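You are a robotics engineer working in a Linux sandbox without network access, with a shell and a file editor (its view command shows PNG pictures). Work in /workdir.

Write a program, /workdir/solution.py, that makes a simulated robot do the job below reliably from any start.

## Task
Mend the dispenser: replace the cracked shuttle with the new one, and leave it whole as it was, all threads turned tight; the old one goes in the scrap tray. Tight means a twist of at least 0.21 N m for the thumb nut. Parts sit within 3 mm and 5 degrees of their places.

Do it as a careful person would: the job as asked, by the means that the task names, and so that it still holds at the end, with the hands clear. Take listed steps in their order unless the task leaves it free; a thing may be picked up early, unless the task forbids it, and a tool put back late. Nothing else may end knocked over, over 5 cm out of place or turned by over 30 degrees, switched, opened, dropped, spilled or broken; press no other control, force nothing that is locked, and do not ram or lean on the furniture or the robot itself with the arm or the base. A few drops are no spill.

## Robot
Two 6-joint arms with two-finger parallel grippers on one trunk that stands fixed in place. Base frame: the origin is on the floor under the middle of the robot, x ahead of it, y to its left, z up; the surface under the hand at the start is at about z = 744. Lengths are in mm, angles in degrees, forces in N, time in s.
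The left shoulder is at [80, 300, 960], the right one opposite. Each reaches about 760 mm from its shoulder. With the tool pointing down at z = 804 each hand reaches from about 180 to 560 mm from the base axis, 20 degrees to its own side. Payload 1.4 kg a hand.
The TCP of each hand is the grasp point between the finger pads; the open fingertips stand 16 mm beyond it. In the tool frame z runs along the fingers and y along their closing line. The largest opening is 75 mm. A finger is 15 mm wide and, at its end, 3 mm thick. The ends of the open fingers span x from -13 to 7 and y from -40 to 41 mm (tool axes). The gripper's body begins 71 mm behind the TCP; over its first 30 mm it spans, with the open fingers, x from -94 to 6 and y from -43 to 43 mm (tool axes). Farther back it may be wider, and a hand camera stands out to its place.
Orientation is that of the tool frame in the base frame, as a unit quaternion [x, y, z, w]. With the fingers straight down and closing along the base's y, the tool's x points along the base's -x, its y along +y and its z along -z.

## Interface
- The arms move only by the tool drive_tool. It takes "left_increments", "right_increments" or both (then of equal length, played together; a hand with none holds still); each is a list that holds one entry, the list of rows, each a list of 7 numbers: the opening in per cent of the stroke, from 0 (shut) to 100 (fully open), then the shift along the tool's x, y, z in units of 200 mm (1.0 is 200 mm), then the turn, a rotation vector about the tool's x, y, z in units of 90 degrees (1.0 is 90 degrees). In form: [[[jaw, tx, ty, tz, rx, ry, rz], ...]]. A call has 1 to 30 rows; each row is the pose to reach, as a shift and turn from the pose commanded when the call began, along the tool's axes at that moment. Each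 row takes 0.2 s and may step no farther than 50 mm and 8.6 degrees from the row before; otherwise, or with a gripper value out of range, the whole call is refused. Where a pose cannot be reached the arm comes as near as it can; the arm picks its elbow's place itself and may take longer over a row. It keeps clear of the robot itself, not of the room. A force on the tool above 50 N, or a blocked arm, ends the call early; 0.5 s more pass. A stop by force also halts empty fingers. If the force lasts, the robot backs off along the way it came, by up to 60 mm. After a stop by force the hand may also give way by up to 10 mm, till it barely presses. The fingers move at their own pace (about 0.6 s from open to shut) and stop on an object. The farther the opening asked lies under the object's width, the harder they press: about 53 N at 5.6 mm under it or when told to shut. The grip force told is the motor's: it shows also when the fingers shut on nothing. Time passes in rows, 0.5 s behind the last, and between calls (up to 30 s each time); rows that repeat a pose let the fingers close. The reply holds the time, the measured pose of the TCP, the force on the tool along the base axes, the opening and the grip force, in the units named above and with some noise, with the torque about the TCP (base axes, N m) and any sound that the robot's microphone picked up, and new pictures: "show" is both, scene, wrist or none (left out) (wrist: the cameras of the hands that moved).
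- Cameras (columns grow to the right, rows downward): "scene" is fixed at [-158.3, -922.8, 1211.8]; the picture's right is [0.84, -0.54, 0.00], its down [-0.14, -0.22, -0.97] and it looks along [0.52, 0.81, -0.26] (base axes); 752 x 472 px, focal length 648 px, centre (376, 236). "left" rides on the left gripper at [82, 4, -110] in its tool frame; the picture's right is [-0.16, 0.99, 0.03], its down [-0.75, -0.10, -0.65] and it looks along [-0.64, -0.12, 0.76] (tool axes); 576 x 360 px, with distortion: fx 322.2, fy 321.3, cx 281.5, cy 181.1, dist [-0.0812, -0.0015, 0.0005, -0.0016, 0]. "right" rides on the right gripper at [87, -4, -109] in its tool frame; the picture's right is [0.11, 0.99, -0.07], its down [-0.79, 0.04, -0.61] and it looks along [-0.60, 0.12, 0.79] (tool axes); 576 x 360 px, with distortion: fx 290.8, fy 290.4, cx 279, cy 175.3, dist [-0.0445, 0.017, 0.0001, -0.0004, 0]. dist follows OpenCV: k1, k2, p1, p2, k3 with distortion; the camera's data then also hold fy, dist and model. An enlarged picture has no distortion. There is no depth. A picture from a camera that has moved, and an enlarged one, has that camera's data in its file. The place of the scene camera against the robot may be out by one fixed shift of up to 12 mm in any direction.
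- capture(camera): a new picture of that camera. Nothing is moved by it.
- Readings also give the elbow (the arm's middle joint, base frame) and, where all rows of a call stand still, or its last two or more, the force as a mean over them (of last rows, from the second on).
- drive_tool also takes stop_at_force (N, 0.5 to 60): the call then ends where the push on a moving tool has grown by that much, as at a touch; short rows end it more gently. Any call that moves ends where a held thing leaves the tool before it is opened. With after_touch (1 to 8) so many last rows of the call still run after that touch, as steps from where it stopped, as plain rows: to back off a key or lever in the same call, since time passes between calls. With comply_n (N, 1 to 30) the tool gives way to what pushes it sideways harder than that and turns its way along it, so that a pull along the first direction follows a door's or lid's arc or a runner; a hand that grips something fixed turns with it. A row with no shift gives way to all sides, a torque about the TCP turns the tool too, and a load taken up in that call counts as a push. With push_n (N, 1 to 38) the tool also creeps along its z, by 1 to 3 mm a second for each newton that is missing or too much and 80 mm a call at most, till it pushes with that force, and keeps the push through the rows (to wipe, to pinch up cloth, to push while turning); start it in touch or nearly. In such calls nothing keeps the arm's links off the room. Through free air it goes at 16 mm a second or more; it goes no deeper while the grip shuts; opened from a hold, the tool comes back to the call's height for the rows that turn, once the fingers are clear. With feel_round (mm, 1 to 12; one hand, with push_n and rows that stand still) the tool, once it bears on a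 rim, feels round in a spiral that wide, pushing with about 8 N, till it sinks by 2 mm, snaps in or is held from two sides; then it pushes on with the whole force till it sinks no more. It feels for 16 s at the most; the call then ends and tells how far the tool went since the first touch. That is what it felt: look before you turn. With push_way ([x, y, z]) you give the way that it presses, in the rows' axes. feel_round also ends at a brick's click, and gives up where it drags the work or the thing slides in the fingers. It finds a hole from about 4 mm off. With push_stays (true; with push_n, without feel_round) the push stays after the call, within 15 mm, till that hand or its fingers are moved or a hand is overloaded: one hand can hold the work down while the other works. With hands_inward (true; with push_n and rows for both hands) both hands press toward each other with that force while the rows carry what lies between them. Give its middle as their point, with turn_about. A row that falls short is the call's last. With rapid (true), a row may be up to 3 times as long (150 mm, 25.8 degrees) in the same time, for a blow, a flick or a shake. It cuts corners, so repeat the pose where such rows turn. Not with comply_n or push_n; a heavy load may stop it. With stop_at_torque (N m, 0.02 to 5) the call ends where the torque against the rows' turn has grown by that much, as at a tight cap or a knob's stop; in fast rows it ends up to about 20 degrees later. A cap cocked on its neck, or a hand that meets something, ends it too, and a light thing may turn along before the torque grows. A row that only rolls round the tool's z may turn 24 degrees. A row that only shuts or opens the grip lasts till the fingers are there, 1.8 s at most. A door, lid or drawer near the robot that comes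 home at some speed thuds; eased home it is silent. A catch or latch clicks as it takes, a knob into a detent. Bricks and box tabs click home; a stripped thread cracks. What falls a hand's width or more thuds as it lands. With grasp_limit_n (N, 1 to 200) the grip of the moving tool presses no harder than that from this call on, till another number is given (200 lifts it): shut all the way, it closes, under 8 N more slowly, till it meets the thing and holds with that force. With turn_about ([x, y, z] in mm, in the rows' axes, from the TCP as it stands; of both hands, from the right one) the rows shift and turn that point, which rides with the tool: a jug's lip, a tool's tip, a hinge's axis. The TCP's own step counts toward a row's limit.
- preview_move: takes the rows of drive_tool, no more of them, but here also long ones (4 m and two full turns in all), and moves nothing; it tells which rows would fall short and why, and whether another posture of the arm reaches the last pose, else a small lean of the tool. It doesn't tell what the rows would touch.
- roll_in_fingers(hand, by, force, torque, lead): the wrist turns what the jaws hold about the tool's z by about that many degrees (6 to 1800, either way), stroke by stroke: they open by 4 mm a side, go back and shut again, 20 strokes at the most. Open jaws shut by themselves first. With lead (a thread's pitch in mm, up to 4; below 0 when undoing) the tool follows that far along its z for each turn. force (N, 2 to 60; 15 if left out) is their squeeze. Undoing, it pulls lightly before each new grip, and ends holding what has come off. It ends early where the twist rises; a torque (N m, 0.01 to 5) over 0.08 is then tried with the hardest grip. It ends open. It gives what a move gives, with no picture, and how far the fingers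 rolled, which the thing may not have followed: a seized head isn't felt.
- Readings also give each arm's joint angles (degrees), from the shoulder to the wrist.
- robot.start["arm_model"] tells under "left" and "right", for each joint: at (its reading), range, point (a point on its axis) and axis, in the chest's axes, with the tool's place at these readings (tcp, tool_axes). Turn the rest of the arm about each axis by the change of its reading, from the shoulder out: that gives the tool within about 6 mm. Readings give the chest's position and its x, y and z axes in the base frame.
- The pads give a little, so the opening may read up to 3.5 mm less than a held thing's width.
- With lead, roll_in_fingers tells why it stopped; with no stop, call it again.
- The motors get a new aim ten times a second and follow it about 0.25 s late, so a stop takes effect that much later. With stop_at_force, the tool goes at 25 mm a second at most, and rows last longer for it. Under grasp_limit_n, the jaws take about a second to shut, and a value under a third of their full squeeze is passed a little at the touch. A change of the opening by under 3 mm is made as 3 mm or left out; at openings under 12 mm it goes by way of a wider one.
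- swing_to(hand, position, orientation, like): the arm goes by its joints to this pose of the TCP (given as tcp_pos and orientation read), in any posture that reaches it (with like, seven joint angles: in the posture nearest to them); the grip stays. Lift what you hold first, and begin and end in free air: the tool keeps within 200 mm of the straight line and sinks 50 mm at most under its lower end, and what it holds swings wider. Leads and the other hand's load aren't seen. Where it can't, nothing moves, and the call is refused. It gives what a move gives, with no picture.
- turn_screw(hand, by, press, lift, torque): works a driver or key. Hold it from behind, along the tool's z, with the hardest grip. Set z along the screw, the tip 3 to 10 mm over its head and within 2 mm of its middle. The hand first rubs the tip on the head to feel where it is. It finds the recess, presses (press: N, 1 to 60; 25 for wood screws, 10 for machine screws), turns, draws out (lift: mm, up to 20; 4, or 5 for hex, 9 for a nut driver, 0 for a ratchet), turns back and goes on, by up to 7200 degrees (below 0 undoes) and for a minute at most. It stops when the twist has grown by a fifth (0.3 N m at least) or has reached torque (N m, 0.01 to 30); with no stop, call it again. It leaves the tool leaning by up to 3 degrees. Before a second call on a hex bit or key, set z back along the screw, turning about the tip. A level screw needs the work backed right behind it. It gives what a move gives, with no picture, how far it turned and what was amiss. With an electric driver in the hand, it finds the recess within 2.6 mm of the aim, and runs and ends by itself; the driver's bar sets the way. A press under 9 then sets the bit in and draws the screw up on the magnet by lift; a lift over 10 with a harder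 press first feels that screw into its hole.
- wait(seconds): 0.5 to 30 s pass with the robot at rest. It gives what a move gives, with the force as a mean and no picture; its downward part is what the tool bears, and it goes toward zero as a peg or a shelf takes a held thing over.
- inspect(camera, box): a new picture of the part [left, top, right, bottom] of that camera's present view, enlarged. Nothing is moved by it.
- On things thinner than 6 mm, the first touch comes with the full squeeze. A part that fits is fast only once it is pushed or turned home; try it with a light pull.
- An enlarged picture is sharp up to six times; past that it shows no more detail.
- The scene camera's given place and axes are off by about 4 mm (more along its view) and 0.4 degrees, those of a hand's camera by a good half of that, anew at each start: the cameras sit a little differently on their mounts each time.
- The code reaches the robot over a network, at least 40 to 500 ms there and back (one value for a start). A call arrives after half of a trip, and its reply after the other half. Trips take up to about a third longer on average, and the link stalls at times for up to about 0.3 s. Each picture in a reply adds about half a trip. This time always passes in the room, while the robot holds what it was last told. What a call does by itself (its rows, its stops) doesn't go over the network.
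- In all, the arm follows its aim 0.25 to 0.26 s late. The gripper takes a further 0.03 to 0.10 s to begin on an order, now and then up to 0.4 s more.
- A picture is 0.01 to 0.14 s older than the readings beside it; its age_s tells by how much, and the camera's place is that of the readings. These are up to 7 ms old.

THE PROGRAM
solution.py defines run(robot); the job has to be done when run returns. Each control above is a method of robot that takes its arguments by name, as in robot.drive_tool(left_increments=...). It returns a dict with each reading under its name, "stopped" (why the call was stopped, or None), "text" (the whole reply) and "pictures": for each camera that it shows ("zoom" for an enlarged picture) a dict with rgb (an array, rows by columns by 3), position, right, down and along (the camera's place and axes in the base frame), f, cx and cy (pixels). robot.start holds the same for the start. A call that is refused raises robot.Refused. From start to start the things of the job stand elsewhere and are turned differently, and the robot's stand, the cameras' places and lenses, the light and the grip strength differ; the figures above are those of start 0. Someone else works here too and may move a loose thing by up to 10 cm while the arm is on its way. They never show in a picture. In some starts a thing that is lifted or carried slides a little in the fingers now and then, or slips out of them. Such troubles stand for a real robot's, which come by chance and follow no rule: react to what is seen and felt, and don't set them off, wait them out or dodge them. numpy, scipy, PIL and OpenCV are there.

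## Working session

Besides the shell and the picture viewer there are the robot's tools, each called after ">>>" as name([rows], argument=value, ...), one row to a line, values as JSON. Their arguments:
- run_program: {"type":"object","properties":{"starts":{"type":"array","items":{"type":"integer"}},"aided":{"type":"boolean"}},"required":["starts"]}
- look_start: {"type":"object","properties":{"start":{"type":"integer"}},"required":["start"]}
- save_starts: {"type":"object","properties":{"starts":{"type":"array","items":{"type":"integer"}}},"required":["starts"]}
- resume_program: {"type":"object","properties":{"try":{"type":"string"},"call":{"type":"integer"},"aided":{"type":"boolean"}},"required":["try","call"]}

Start 0 reads:
time_s: 0.0
left_tcp_pos: [396.6, 299.2, 883.8]
left_orientation: [0.002, 1.0, -0.002, 0.0]
left_ft_force: [0.7, 0.7, 0.3]
left_ft_torque: [0.0, 0.03, 0.0]
left_gripper_width: 75.1
left_grip_force: 0.1
left_joint angles: [0.0, 26.8, 0.0, 93.5, 59.8, 89.7, -0.2]
left_elbow: [199.0, 300.0, 1196.0]
right_tcp_pos: [392.6, -299.6, 884.0]
right_orientation: [-0.004, 1.0, -0.003, -0.009]
right_ft_force: [0.6, -0.2, -0.2]
right_ft_torque: [0.02, 0.03, 0.01]
right_gripper_width: 75.1
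right_grip_force: 0.1
right_joint angles: [0.3, 26.8, 0.0, 93.5, 60.7, 90.3, -0.2]
right_elbow: [199.2, -298.9, 1196.1]
chest position: [0.1, -0.2, 959.9]
chest axes: [[1.0, 0.0, 0.0], [0.0, 1.0, 0.0], [0.0, 0.0, 1.0]]
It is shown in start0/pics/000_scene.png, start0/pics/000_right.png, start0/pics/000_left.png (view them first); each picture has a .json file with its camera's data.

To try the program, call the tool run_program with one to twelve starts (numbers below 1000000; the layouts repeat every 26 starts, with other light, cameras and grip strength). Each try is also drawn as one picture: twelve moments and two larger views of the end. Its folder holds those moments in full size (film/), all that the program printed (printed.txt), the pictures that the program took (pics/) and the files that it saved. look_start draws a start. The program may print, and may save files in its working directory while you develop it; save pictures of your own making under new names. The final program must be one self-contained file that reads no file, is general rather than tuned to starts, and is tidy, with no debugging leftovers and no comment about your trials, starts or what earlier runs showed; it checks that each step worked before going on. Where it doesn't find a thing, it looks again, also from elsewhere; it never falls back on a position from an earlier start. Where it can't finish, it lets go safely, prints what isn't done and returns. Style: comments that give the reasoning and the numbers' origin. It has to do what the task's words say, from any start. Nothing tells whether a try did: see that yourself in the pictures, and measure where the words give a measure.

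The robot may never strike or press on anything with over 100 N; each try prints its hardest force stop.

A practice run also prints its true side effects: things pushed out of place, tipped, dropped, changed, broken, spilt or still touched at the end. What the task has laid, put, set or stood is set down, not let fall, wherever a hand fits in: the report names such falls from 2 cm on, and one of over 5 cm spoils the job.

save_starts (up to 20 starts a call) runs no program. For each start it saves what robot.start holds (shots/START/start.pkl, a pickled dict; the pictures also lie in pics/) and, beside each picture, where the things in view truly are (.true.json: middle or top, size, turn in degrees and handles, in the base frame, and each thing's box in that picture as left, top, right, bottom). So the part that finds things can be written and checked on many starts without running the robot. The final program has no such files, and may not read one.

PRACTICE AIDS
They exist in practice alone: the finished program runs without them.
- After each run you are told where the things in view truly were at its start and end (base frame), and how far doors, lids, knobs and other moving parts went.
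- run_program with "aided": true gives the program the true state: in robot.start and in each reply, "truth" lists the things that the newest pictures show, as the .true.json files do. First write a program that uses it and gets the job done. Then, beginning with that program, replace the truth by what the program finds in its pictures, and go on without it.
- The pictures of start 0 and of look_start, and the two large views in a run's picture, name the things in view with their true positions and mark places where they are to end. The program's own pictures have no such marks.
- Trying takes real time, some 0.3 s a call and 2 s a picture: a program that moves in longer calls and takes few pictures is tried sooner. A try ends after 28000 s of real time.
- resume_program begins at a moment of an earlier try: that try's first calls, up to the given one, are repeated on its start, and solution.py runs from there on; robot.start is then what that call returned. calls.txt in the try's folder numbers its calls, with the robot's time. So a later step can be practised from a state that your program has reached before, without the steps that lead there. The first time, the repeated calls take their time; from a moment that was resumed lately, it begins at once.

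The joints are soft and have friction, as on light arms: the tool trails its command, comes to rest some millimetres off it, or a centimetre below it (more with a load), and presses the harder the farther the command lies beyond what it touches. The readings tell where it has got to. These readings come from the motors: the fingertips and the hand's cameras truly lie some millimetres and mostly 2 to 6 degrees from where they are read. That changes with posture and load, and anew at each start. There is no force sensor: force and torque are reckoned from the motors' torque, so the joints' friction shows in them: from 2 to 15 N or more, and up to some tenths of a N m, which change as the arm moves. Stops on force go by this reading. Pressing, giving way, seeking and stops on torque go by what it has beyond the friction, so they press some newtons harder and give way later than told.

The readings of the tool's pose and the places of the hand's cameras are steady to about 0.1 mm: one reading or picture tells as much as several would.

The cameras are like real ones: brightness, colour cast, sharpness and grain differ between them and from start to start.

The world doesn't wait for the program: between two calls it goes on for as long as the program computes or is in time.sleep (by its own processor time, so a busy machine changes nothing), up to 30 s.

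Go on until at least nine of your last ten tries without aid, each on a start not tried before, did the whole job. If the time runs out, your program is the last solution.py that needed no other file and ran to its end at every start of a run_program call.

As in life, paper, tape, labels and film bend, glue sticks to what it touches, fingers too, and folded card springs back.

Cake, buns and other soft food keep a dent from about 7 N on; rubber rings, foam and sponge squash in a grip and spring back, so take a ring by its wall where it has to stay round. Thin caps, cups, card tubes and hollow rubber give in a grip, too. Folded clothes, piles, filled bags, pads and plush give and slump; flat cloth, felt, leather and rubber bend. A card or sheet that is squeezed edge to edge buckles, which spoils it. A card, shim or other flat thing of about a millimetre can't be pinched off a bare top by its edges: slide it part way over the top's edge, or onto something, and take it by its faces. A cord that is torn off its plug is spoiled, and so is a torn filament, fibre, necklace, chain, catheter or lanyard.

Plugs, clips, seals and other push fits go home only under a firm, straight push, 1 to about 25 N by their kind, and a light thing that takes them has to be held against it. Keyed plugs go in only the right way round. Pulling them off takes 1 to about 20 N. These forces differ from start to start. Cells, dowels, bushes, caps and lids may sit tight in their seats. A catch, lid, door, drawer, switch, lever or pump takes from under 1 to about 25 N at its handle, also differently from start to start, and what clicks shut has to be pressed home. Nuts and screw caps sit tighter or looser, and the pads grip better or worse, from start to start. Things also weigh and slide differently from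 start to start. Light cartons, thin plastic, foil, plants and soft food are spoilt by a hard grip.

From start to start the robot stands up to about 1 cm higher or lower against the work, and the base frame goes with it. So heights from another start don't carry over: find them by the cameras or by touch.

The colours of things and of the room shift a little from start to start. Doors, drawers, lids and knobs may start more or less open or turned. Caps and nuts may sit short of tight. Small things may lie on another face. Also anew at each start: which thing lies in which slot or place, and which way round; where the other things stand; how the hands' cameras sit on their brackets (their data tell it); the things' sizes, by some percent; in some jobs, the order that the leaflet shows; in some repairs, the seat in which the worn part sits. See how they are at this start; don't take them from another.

```bash
cd /workdir && ls -laR . | head -50 && cat start0/pics/*.json && nproc && free -g && python3 -c "import numpy, scipy, cv2, PIL; print(numpy.__version__, scipy.__version__, cv2.__version__, PIL.__version__)"
```

```text
.:
total 16
drwxr-xr-x  4 agent agent 4096 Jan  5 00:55 .
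drwxr-xr-x 22 root  root  4096 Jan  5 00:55 ..
drwxr-xr-x  2 agent agent 4096 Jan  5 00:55 pics
drwxr-xr-x  3 agent agent 4096 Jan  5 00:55 start0

./pics:
total 8
drwxr-xr-x 2 agent agent 4096 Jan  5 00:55 .
drwxr-xr-x 4 agent agent 4096 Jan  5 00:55 ..

./start0:
total 12
drwxr-xr-x 3 agent agent 4096 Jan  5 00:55 .
drwxr-xr-x 4 agent agent 4096 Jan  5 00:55 ..
drwxr-xr-x 2 agent agent 4096 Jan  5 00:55 pics

./start0/pics:
total 1128
drwxr-xr-x 2 agent agent   4096 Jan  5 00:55 .
drwxr-xr-x 3 agent agent   4096 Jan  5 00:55 ..
-rw-r--r-- 1 agent agent    277 Jan  1  1970 000_left.json
-rw-r--r-- 1 agent agent 241631 Jan  1  1970 000_left.png
-rw-r--r-- 1 agent agent    274 Jan  1  1970 000_right.json
-rw-r--r-- 1 agent agent 315761 Jan  1  1970 000_right.png
-rw-r--r-- 1 agent agent    198 Jan  1  1970 000_scene.json
-rw-r--r-- 1 agent agent 572276 Jan  1  1970 000_scene.png
{"position": [315.9, 304.2, 994.2], "right": [0.1627, 0.9862, -0.0318], "down": [0.7539, -0.1035, 0.6488], "along": [0.6365, -0.1295, -0.7604], "f": 322.2, "cx": 281.5, "cy": 181.1, "fy": 321.3, "dist": [-0.0812, -0.0015, 0.0005, -0.0016, 0], "model": "radial", "age_s": 0.025}{"position": [307.6, -304.1, 993.7], "right": [-0.1171, 0.9908, 0.0679], "down": [0.7998, 0.0536, 0.5979], "along": [0.5887, 0.1244, -0.7987], "f": 290.8, "cx": 279.0, "cy": 175.3, "fy": 290.4, "dist": [-0.0445, 0.017, 0.0001, -0.0004, 0], "model": "radial", "age_s": 0.023}{"position": [-158.3, -922.8, 1211.8], "right": [0.8406, -0.5417, 0.0], "down": [-0.1408, -0.2185, -0.9656], "along": [0.5231, 0.8117, -0.2599], "f": 648.4, "cx": 376.0, "cy": 236.0, "age_s": 0.026}2
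               total        used        free      shared  buff/cache   available
Mem:               3           0           3           0           0           3
Swap:              0           0           0
2.3.5 1.16.1 4.12.0 12.3.0
```

View /workdir/start0/pics/000_scene.png

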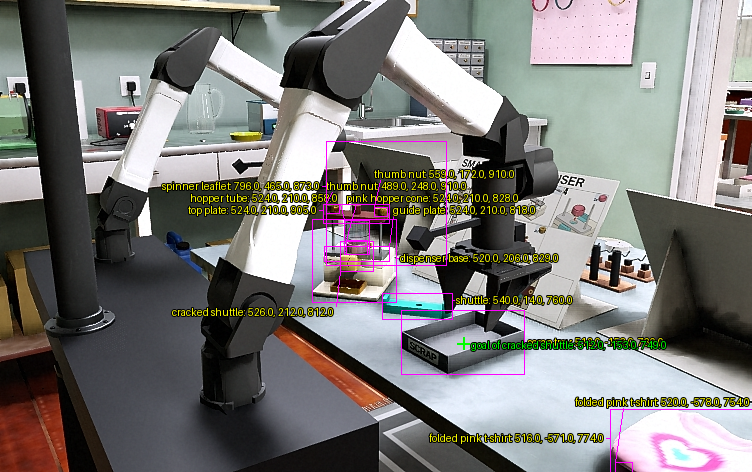

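View /workdir/start0/pics/000_right.png

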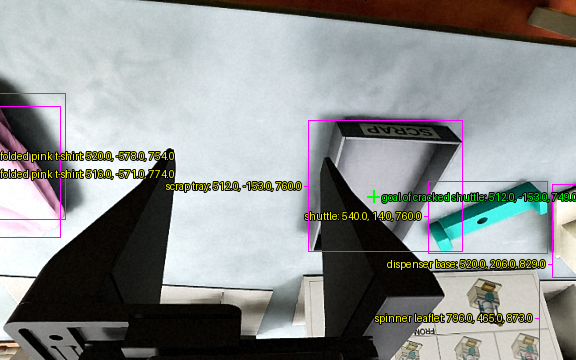

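View /workdir/start0/pics/000_left.png

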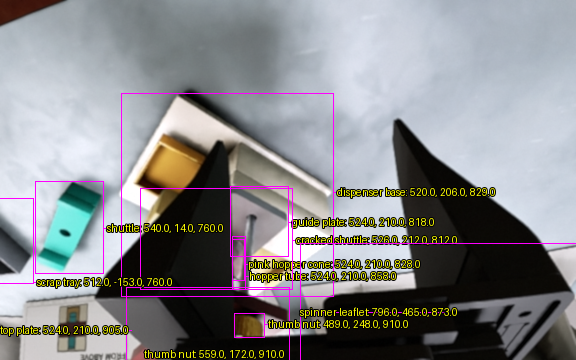

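>>> save_starts(starts=[0,1,2,3,4,5,6,7,8,9,10,11,12])

```text
shots/0: start.pkl, pics/000_scene.true.json, pics/000_right.true.json, pics/000_left.true.json
shots/1: start.pkl, pics/000_scene.true.json, pics/000_right.true.json, pics/000_left.true.json
shots/2: start.pkl, pics/000_scene.true.json, pics/000_right.true.json, pics/000_left.true.json
shots/3: start.pkl, pics/000_scene.true.json, pics/000_right.true.json, pics/000_left.true.json
shots/4: start.pkl, pics/000_scene.true.json, pics/000_right.true.json, pics/000_left.true.json
shots/5: start.pkl, pics/000_scene.true.json, pics/000_right.true.json, pics/000_left.true.json
shots/6: start.pkl, pics/000_scene.true.json, pics/000_right.true.json, pics/000_left.true.json
shots/7: start.pkl, pics/000_scene.true.json, pics/000_right.true.json, pics/000_left.true.json
shots/8: start.pkl, pics/000_scene.true.json, pics/000_right.true.json, pics/000_left.true.json
shots/9: start.pkl, pics/000_scene.true.json, pics/000_right.true.json, pics/000_left.true.json
shots/10: start.pkl, pics/000_scene.true.json, pics/000_right.true.json, pics/000_left.true.json
shots/11: start.pkl, pics/000_scene.true.json, pics/000_right.true.json, pics/000_left.true.json
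shots/12: start.pkl, pics/000_scene.true.json, pics/000_right.true.json, pics/000_left.true.json
```

```bash
cd /workdir && ls -R shots/0 && for c in scene left right; do echo $c; cat shots/0/pics/000_$c.true.json; echo; done; python3 -c "
import pickle
d=pickle.load(open('shots/0/start.pkl','rb'))
for k,v in d.items():
    if k=='pictures':
        for c,p in v.items(): print(c,{a:(b if a!='rgb' else b.shape) for a,b in p.items()})
    else: print(k,v)
"
```

```text
shots/0:
pics
start.pkl

shots/0/pics:
000_left.json
000_left.png
000_left.true.json
000_right.json
000_right.png
000_right.true.json
000_scene.json
000_scene.png
000_scene.true.json
scene
{"time_s": 0.0, "things": [{"name": "dispenser base", "centre": [520.0, 206.0, 829.0], "size": [139.0, 169.0, 170.0], "yaw": -48.0, "tilt": 0, "foot_top_z": [744.0, 914.0], "box": [312, 219, 396, 302]}, {"name": "shuttle", "centre": [540.0, 14.0, 760.0], "size": [33.0, 130.0, 31.0], "yaw": 43.0, "tilt": 0, "foot_top_z": [745.0, 776.0], "box": [382, 293, 452, 319]}, {"name": "guide plate", "centre": [524.0, 210.0, 818.0], "size": [130.0, 54.0, 8.0], "yaw": -48.0, "tilt": 0, "foot_top_z": [814.0, 822.0], "box": [324, 246, 389, 261]}, {"name": "pink hopper cone", "centre": [524.0, 210.0, 828.0], "size": [44.0, 44.0, 26.0], "yaw": -48.0, "tilt": 0, "foot_top_z": [815.0, 841.0], "box": [346, 240, 367, 254]}, {"name": "hopper tube", "centre": [524.0, 210.0, 858.0], "size": [52.0, 52.0, 72.0], "yaw": -48.0, "tilt": 0, "foot_top_z": [822.0, 894.0], "box": [344, 220, 369, 254]}, {"name": "top plate", "centre": [524.0, 210.0, 905.0], "size": [130.0, 54.0, 33.0], "yaw": -48.0, "tilt": 0, "foot_top_z": [888.0, 921.0], "box": [323, 204, 389, 223]}, {"name": "thumb nut", "centre": [489.0, 248.0, 910.0], "size": [26.0, 26.0, 16.0], "yaw":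 -48.0, "tilt": 0, "foot_top_z": [903.0, 918.0], "box": [326, 204, 339, 213]}, {"name": "thumb nut", "centre": [559.0, 172.0, 910.0], "size": [26.0, 26.0, 16.0], "yaw": -48.0, "tilt": 0, "foot_top_z": [903.0, 918.0], "box": [374, 207, 387, 216]}, {"name": "cracked shuttle", "centre": [526.0, 212.0, 812.0], "size": [33.0, 130.0, 31.0], "yaw": -48.0, "tilt": 0, "foot_top_z": [796.0, 827.0], "box": [340, 241, 373, 271]}, {"name": "scrap tray", "top": [512.0, -153.0, 749.0], "size": [109.0, 164.0], "yaw": -87.0}, {"name": "scrap tray", "centre": [512.0, -153.0, 760.0], "size": [117.0, 172.0, 30.0], "yaw": -87.0, "tilt": 0, "foot_top_z": [744.0, 775.0], "box": [401, 310, 524, 374]}, {"name": "folded pink t-shirt", "centre": [516.0, -571.0, 774.0], "size": [163.0, 178.0, 20.0], "yaw": -86.0, "tilt": 0, "foot_top_z": [763.0, 786.0], "box": [610, 409, 752, 472]}, {"name": "folded pink t-shirt", "centre": [520.0, -578.0, 754.0], "size": [163.0, 178.0, 20.0], "yaw": -89.0, "tilt": 0, "foot_top_z": [743.0, 766.0], "box": [615, 462, 632, 472]}, {"name": "spinner leaflet", "centre": [796.0, 465.0, 873.0], "size": [406.0, 186.0, 256.0], "yaw": 92.0, "tilt": 0, "foot_top_z": [744.0, 1001.0], "box": [326, 141, 446, 265]}]}
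left
{"time_s": 0.0, "things": [{"name": "dispenser base", "centre": [520.0, 206.0, 829.0], "size": [139.0, 169.0, 170.0], "yaw": -48.0, "tilt": 0, "foot_top_z": [744.0, 914.0], "box": [121, 93, 333, 296]}, {"name": "shuttle", "centre": [540.0, 14.0, 760.0], "size": [33.0, 130.0, 31.0], "yaw": 43.0, "tilt": 0, "foot_top_z": [745.0, 776.0], "box": [35, 181, 103, 273]}, {"name": "guide plate", "centre": [524.0, 210.0, 818.0], "size": [130.0, 54.0, 8.0], "yaw": -48.0, "tilt": 0, "foot_top_z": [814.0, 822.0], "box": [230, 186, 288, 256]}, {"name": "pink hopper cone", "centre": [524.0, 210.0, 828.0], "size": [44.0, 44.0, 26.0], "yaw": -48.0, "tilt": 0, "foot_top_z": [815.0, 841.0], "box": [232, 239, 244, 280]}, {"name": "hopper tube", "centre": [524.0, 210.0, 858.0], "size": [52.0, 52.0, 72.0], "yaw": -48.0, "tilt": 0, "foot_top_z": [822.0, 894.0], "box": [232, 236, 245, 289]}, {"name": "top plate", "centre": [524.0, 210.0, 905.0], "size": [130.0, 54.0, 33.0], "yaw": -48.0, "tilt": 0, "foot_top_z": [888.0, 921.0], "box": [126, 287, 289, 371]}, {"name": "thumb nut", "centre": [489.0, 248.0, 910.0], "size": [26.0, 26.0, 16.0], "yaw": -48.0, "tilt": 0, "foot_top_z": [903.0, 918.0], "box": [234, 313, 264, 337]}, {"name": "thumb nut", "centre": [559.0, 172.0, 910.0], "size": [26.0, 26.0, 16.0], "yaw": -48.0, "tilt": 0, "foot_top_z": [903.0, 918.0], "box": [144, 362, 165, 383]}, {"name": "cracked shuttle", "centre": [526.0, 212.0, 812.0], "size": [33.0, 130.0, 31.0], "yaw": -48.0, "tilt": 0, "foot_top_z": [796.0, 827.0], "box": [140, 188, 292, 289]}, {"name": "scrap tray", "top": [512.0, -153.0, 749.0], "size": [109.0, 164.0], "yaw": -87.0}, {"name": "scrap tray", "centre": [512.0, -153.0, 760.0], "size": [117.0, 172.0, 30.0], "yaw": -87.0, "tilt": 0, "foot_top_z": [744.0, 775.0],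 "box": [-30, 198, 33, 283]}, {"name": "folded pink t-shirt", "centre": [516.0, -571.0, 774.0], "size": [163.0, 178.0, 20.0], "yaw": -86.0, "tilt": 0, "foot_top_z": [763.0, 786.0]}, {"name": "folded pink t-shirt", "centre": [520.0, -578.0, 754.0], "size": [163.0, 178.0, 20.0], "yaw": -89.0, "tilt": 0, "foot_top_z": [743.0, 766.0]}, {"name": "spinner leaflet", "centre": [796.0, 465.0, 873.0], "size": [406.0, 186.0, 256.0], "yaw": 92.0, "tilt": 0, "foot_top_z": [744.0, 1001.0], "box": [300, 243, 588, 386]}]}
right
{"time_s": 0.0, "things": [{"name": "dispenser base", "centre": [520.0, 206.0, 829.0], "size": [139.0, 169.0, 170.0], "yaw": -48.0, "tilt": 0, "foot_top_z": [744.0, 914.0], "box": [552, 184, 579, 277]}, {"name": "shuttle", "centre": [540.0, 14.0, 760.0], "size": [33.0, 130.0, 31.0], "yaw": 43.0, "tilt": 0, "foot_top_z": [745.0, 776.0], "box": [428, 181, 547, 253]}, {"name": "guide plate", "centre": [524.0, 210.0, 818.0], "size": [130.0, 54.0, 8.0], "yaw": -48.0, "tilt": 0, "foot_top_z": [814.0, 822.0]}, {"name": "pink hopper cone", "centre": [524.0, 210.0, 828.0], "size": [44.0, 44.0, 26.0], "yaw": -48.0, "tilt": 0, "foot_top_z": [815.0, 841.0]}, {"name": "hopper tube", "centre": [524.0, 210.0, 858.0], "size": [52.0, 52.0, 72.0], "yaw": -48.0, "tilt": 0, "foot_top_z": [822.0, 894.0]}, {"name": "top plate", "centre": [524.0, 210.0, 905.0], "size": [130.0, 54.0, 33.0], "yaw": -48.0, "tilt": 0, "foot_top_z": [888.0, 921.0]}, {"name": "thumb nut", "centre": [489.0, 248.0, 910.0], "size": [26.0, 26.0, 16.0], "yaw": -48.0, "tilt": 0, "foot_top_z": [903.0, 918.0]}, {"name": "thumb nut", "centre": [559.0, 172.0, 910.0], "size": [26.0, 26.0, 16.0], "yaw": -48.0, "tilt": 0, "foot_top_z": [903.0, 918.0]}, {"name": "cracked shuttle", "centre": [526.0, 212.0, 812.0], "size":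 [33.0, 130.0, 31.0], "yaw": -48.0, "tilt": 0, "foot_top_z": [796.0, 827.0]}, {"name": "scrap tray", "top": [512.0, -153.0, 749.0], "size": [109.0, 164.0], "yaw": -87.0}, {"name": "scrap tray", "centre": [512.0, -153.0, 760.0], "size": [117.0, 172.0, 30.0], "yaw": -87.0, "tilt": 0, "foot_top_z": [744.0, 775.0], "box": [308, 120, 462, 251]}, {"name": "folded pink t-shirt", "centre": [516.0, -571.0, 774.0], "size": [163.0, 178.0, 20.0], "yaw": -86.0, "tilt": 0, "foot_top_z": [763.0, 786.0], "box": [-22, 106, 60, 237]}, {"name": "folded pink t-shirt", "centre": [520.0, -578.0, 754.0], "size": [163.0, 178.0, 20.0], "yaw": -89.0, "tilt": 0, "foot_top_z": [743.0, 766.0], "box": [-22, 93, 65, 219]}, {"name": "spinner leaflet", "centre": [796.0, 465.0, 873.0], "size": [406.0, 186.0, 256.0], "yaw": 92.0, "tilt": 0, "foot_top_z": [744.0, 1001.0], "box": [539, 279, 579, 362]}]}
stopped None
text time_s: 0.0
left_tcp_pos: [396.6, 299.2, 883.8]
left_orientation: [0.002, 1.0, -0.002, 0.0]
left_ft_force: [0.7, 0.7, 0.3]
left_ft_torque: [0.0, 0.03, 0.0]
left_gripper_width: 75.1
left_grip_force: 0.1
left_joint angles: [0.0, 26.8, 0.0, 93.5, 59.8, 89.7, -0.2]
left_elbow: [199.0, 300.0, 1196.0]
right_tcp_pos: [392.6, -299.6, 884.0]
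right_orientation: [-0.004, 1.0, -0.003, -0.009]
right_ft_force: [0.6, -0.2, -0.2]
right_ft_torque: [0.02, 0.03, 0.01]
right_gripper_width: 75.1
right_grip_force: 0.1
right_joint angles: [0.3, 26.8, 0.0, 93.5, 60.7, 90.3, -0.2]
right_elbow: [199.2, -298.9, 1196.1]
chest position: [0.1, -0.2, 959.9]
chest axes: [[1.0, 0.0, 0.0], [0.0, 1.0, 0.0], [0.0, 0.0, 1.0]]
time_s 0.0
left_tcp_pos [396.6, 299.2, 883.8]
left_orientation [0.002, 1.0, -0.002, 0.0]
left_ft_force [0.7, 0.7, 0.3]
left_ft_torque [0.0, 0.03, 0.0]
left_gripper_width 75.1
left_grip_force 0.1
left_joint angles [0.0, 26.8, 0.0, 93.5, 59.8, 89.7, -0.2]
left_elbow [199.0, 300.0, 1196.0]
right_tcp_pos [392.6, -299.6, 884.0]
right_orientation [-0.004, 1.0, -0.003, -0.009]
right_ft_force [0.6, -0.2, -0.2]
right_ft_torque [0.02, 0.03, 0.01]
right_gripper_width 75.1
right_grip_force 0.1
right_joint angles [0.3, 26.8, 0.0, 93.5, 60.7, 90.3, -0.2]
right_elbow [199.2, -298.9, 1196.1]
chest position [0.1, -0.2, 959.9]
chest axes [[1.0, 0.0, 0.0], [0.0, 1.0, 0.0], [0.0, 0.0, 1.0]]
scene {'position': array([-158.3, -922.8, 1211.8]), 'right': array([ 0.8406, -0.5417,  0.    ]), 'down': array([-0.1408, -0.2185, -0.9656]), 'along': array([ 0.5231,  0.8117, -0.2599]), 'f': 648.4, 'cx': 376.0, 'cy': 236.0, 'age_s': 0.026, 'rgb': (472, 752, 3)}
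right {'position': array([ 307.6, -304.1,  993.7]), 'right': array([-0.1171,  0.9908,  0.0679]), 'down': array([0.7998, 0.0536, 0.5979]), 'along': array([ 0.5887,  0.1244, -0.7987]), 'f': 290.8, 'cx': 279.0, 'cy': 175.3, 'fy': 290.4, 'dist': array([-0.0445,  0.017 ,  0.0001, -0.0004,  0.    ]), 'model': 'radial', 'age_s': 0.023, 'rgb': (360, 576, 3)}
left {'position': array([315.9, 304.2, 994.2]), 'right': array([ 0.1627,  0.9862, -0.0318]), 'down': array([ 0.7539, -0.1035,  0.6488]), 'along': array([ 0.6365, -0.1295, -0.7604]), 'f': 322.2, 'cx': 281.5, 'cy': 181.1, 'fy': 321.3, 'dist': array([-0.0812, -0.0015,  0.0005, -0.0016,  0.    ]), 'model': 'radial', 'age_s': 0.025, 'rgb': (360, 576, 3)}
arm_model {'left': {'at': [0.03, 26.76, 0.01, 93.47, 59.78, 89.72, -0.2], 'range': [[-148.0, 173.0], [-88.0, 118.0], [0.0, 0.0], [2.0, 175.0], [-88.0, 88.0], [2.0, 178.0], [-118.0, 118.0]], 'point': [[60.0, 300.0, -40.9], [80.0, 300.0, 0.0], [80.0, 300.0, 0.0], [198.9, 299.9, 235.7], [440.8, 299.8, 164.2], [480.2, 299.8, 90.2], [440.7, 299.6, 54.9]], 'axis': [[0.0, 0.0, -1.0], [0.0005, 1.0, 0.0], [0.0, 0.0, 0.0], [0.0005, 1.0, 0.0], [0.0005, 1.0, 0.0], [1.0, -0.0005, -0.0001], [0.0001, 0.0048, 1.0]], 'slides': [False, False, False, False, False, False, False], 'tcp': [396.7, 299.2, -76.1], 'tool_axes': [[-1.0, 0.004, 0.0001], [0.004, 1.0, -0.0048], [-0.0001, -0.0048, -1.0]]}, 'right': {'at': [0.26, 26.84, 0.0, 93.52, 60.67, 90.29, -0.23], 'range': [[-148.0, 173.0], [-88.0, 118.0], [0.0, 0.0], [2.0, 175.0], [-88.0, 88.0], [2.0, 178.0], [-118.0, 118.0]], 'point': [[60.0, -300.0, -40.9], [80.0, -299.9, 0.0], [80.0, -299.9, 0.0], [199.2, -299.3, 235.6], [440.9, -298.2, 163.5], [479.1, -298.1, 88.8], [439.0, -298.4, 54.3]], 'axis': [[0.0, 0.0, 1.0], [-0.0046, 1.0, 0.0], [0.0, 0.0, 0.0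], [-0.0046, 1.0, 0.0], [-0.0046, 1.0, 0.0], [-0.9998, -0.0046, 0.0179], [-0.0178, -0.0052, -0.9998]], 'slides': [False, False, False, False, False, False, False], 'tcp': [392.6, -299.5, -75.9], 'tool_axes': [[-0.9998, -0.0085, 0.0179], [-0.0086, 1.0, -0.005], [-0.0178, -0.0052, -0.9998]]}}
```

>>> save_starts(starts=[13,14,15,16,17,18,19,20,21,22,23,24,25])

```text
shots/13: start.pkl, pics/000_scene.true.json, pics/000_right.true.json, pics/000_left.true.json
shots/14: start.pkl, pics/000_scene.true.json, pics/000_right.true.json, pics/000_left.true.json
shots/15: start.pkl, pics/000_scene.true.json, pics/000_right.true.json, pics/000_left.true.json
shots/16: start.pkl, pics/000_scene.true.json, pics/000_right.true.json, pics/000_left.true.json
shots/17: start.pkl, pics/000_scene.true.json, pics/000_right.true.json, pics/000_left.true.json
shots/18: start.pkl, pics/000_scene.true.json, pics/000_right.true.json, pics/000_left.true.json
shots/19: start.pkl, pics/000_scene.true.json, pics/000_right.true.json, pics/000_left.true.json
shots/20: start.pkl, pics/000_scene.true.json, pics/000_right.true.json, pics/000_left.true.json
shots/21: start.pkl, pics/000_scene.true.json, pics/000_right.true.json, pics/000_left.true.json
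shots/22: start.pkl, pics/000_scene.true.json, pics/000_right.true.json, pics/000_left.true.json
shots/23: start.pkl, pics/000_scene.true.json, pics/000_right.true.json, pics/000_left.true.json
shots/24: start.pkl, pics/000_scene.true.json, pics/000_right.true.json, pics/000_left.true.json
shots/25: start.pkl, pics/000_scene.true.json, pics/000_right.true.json, pics/000_left.true.json
```

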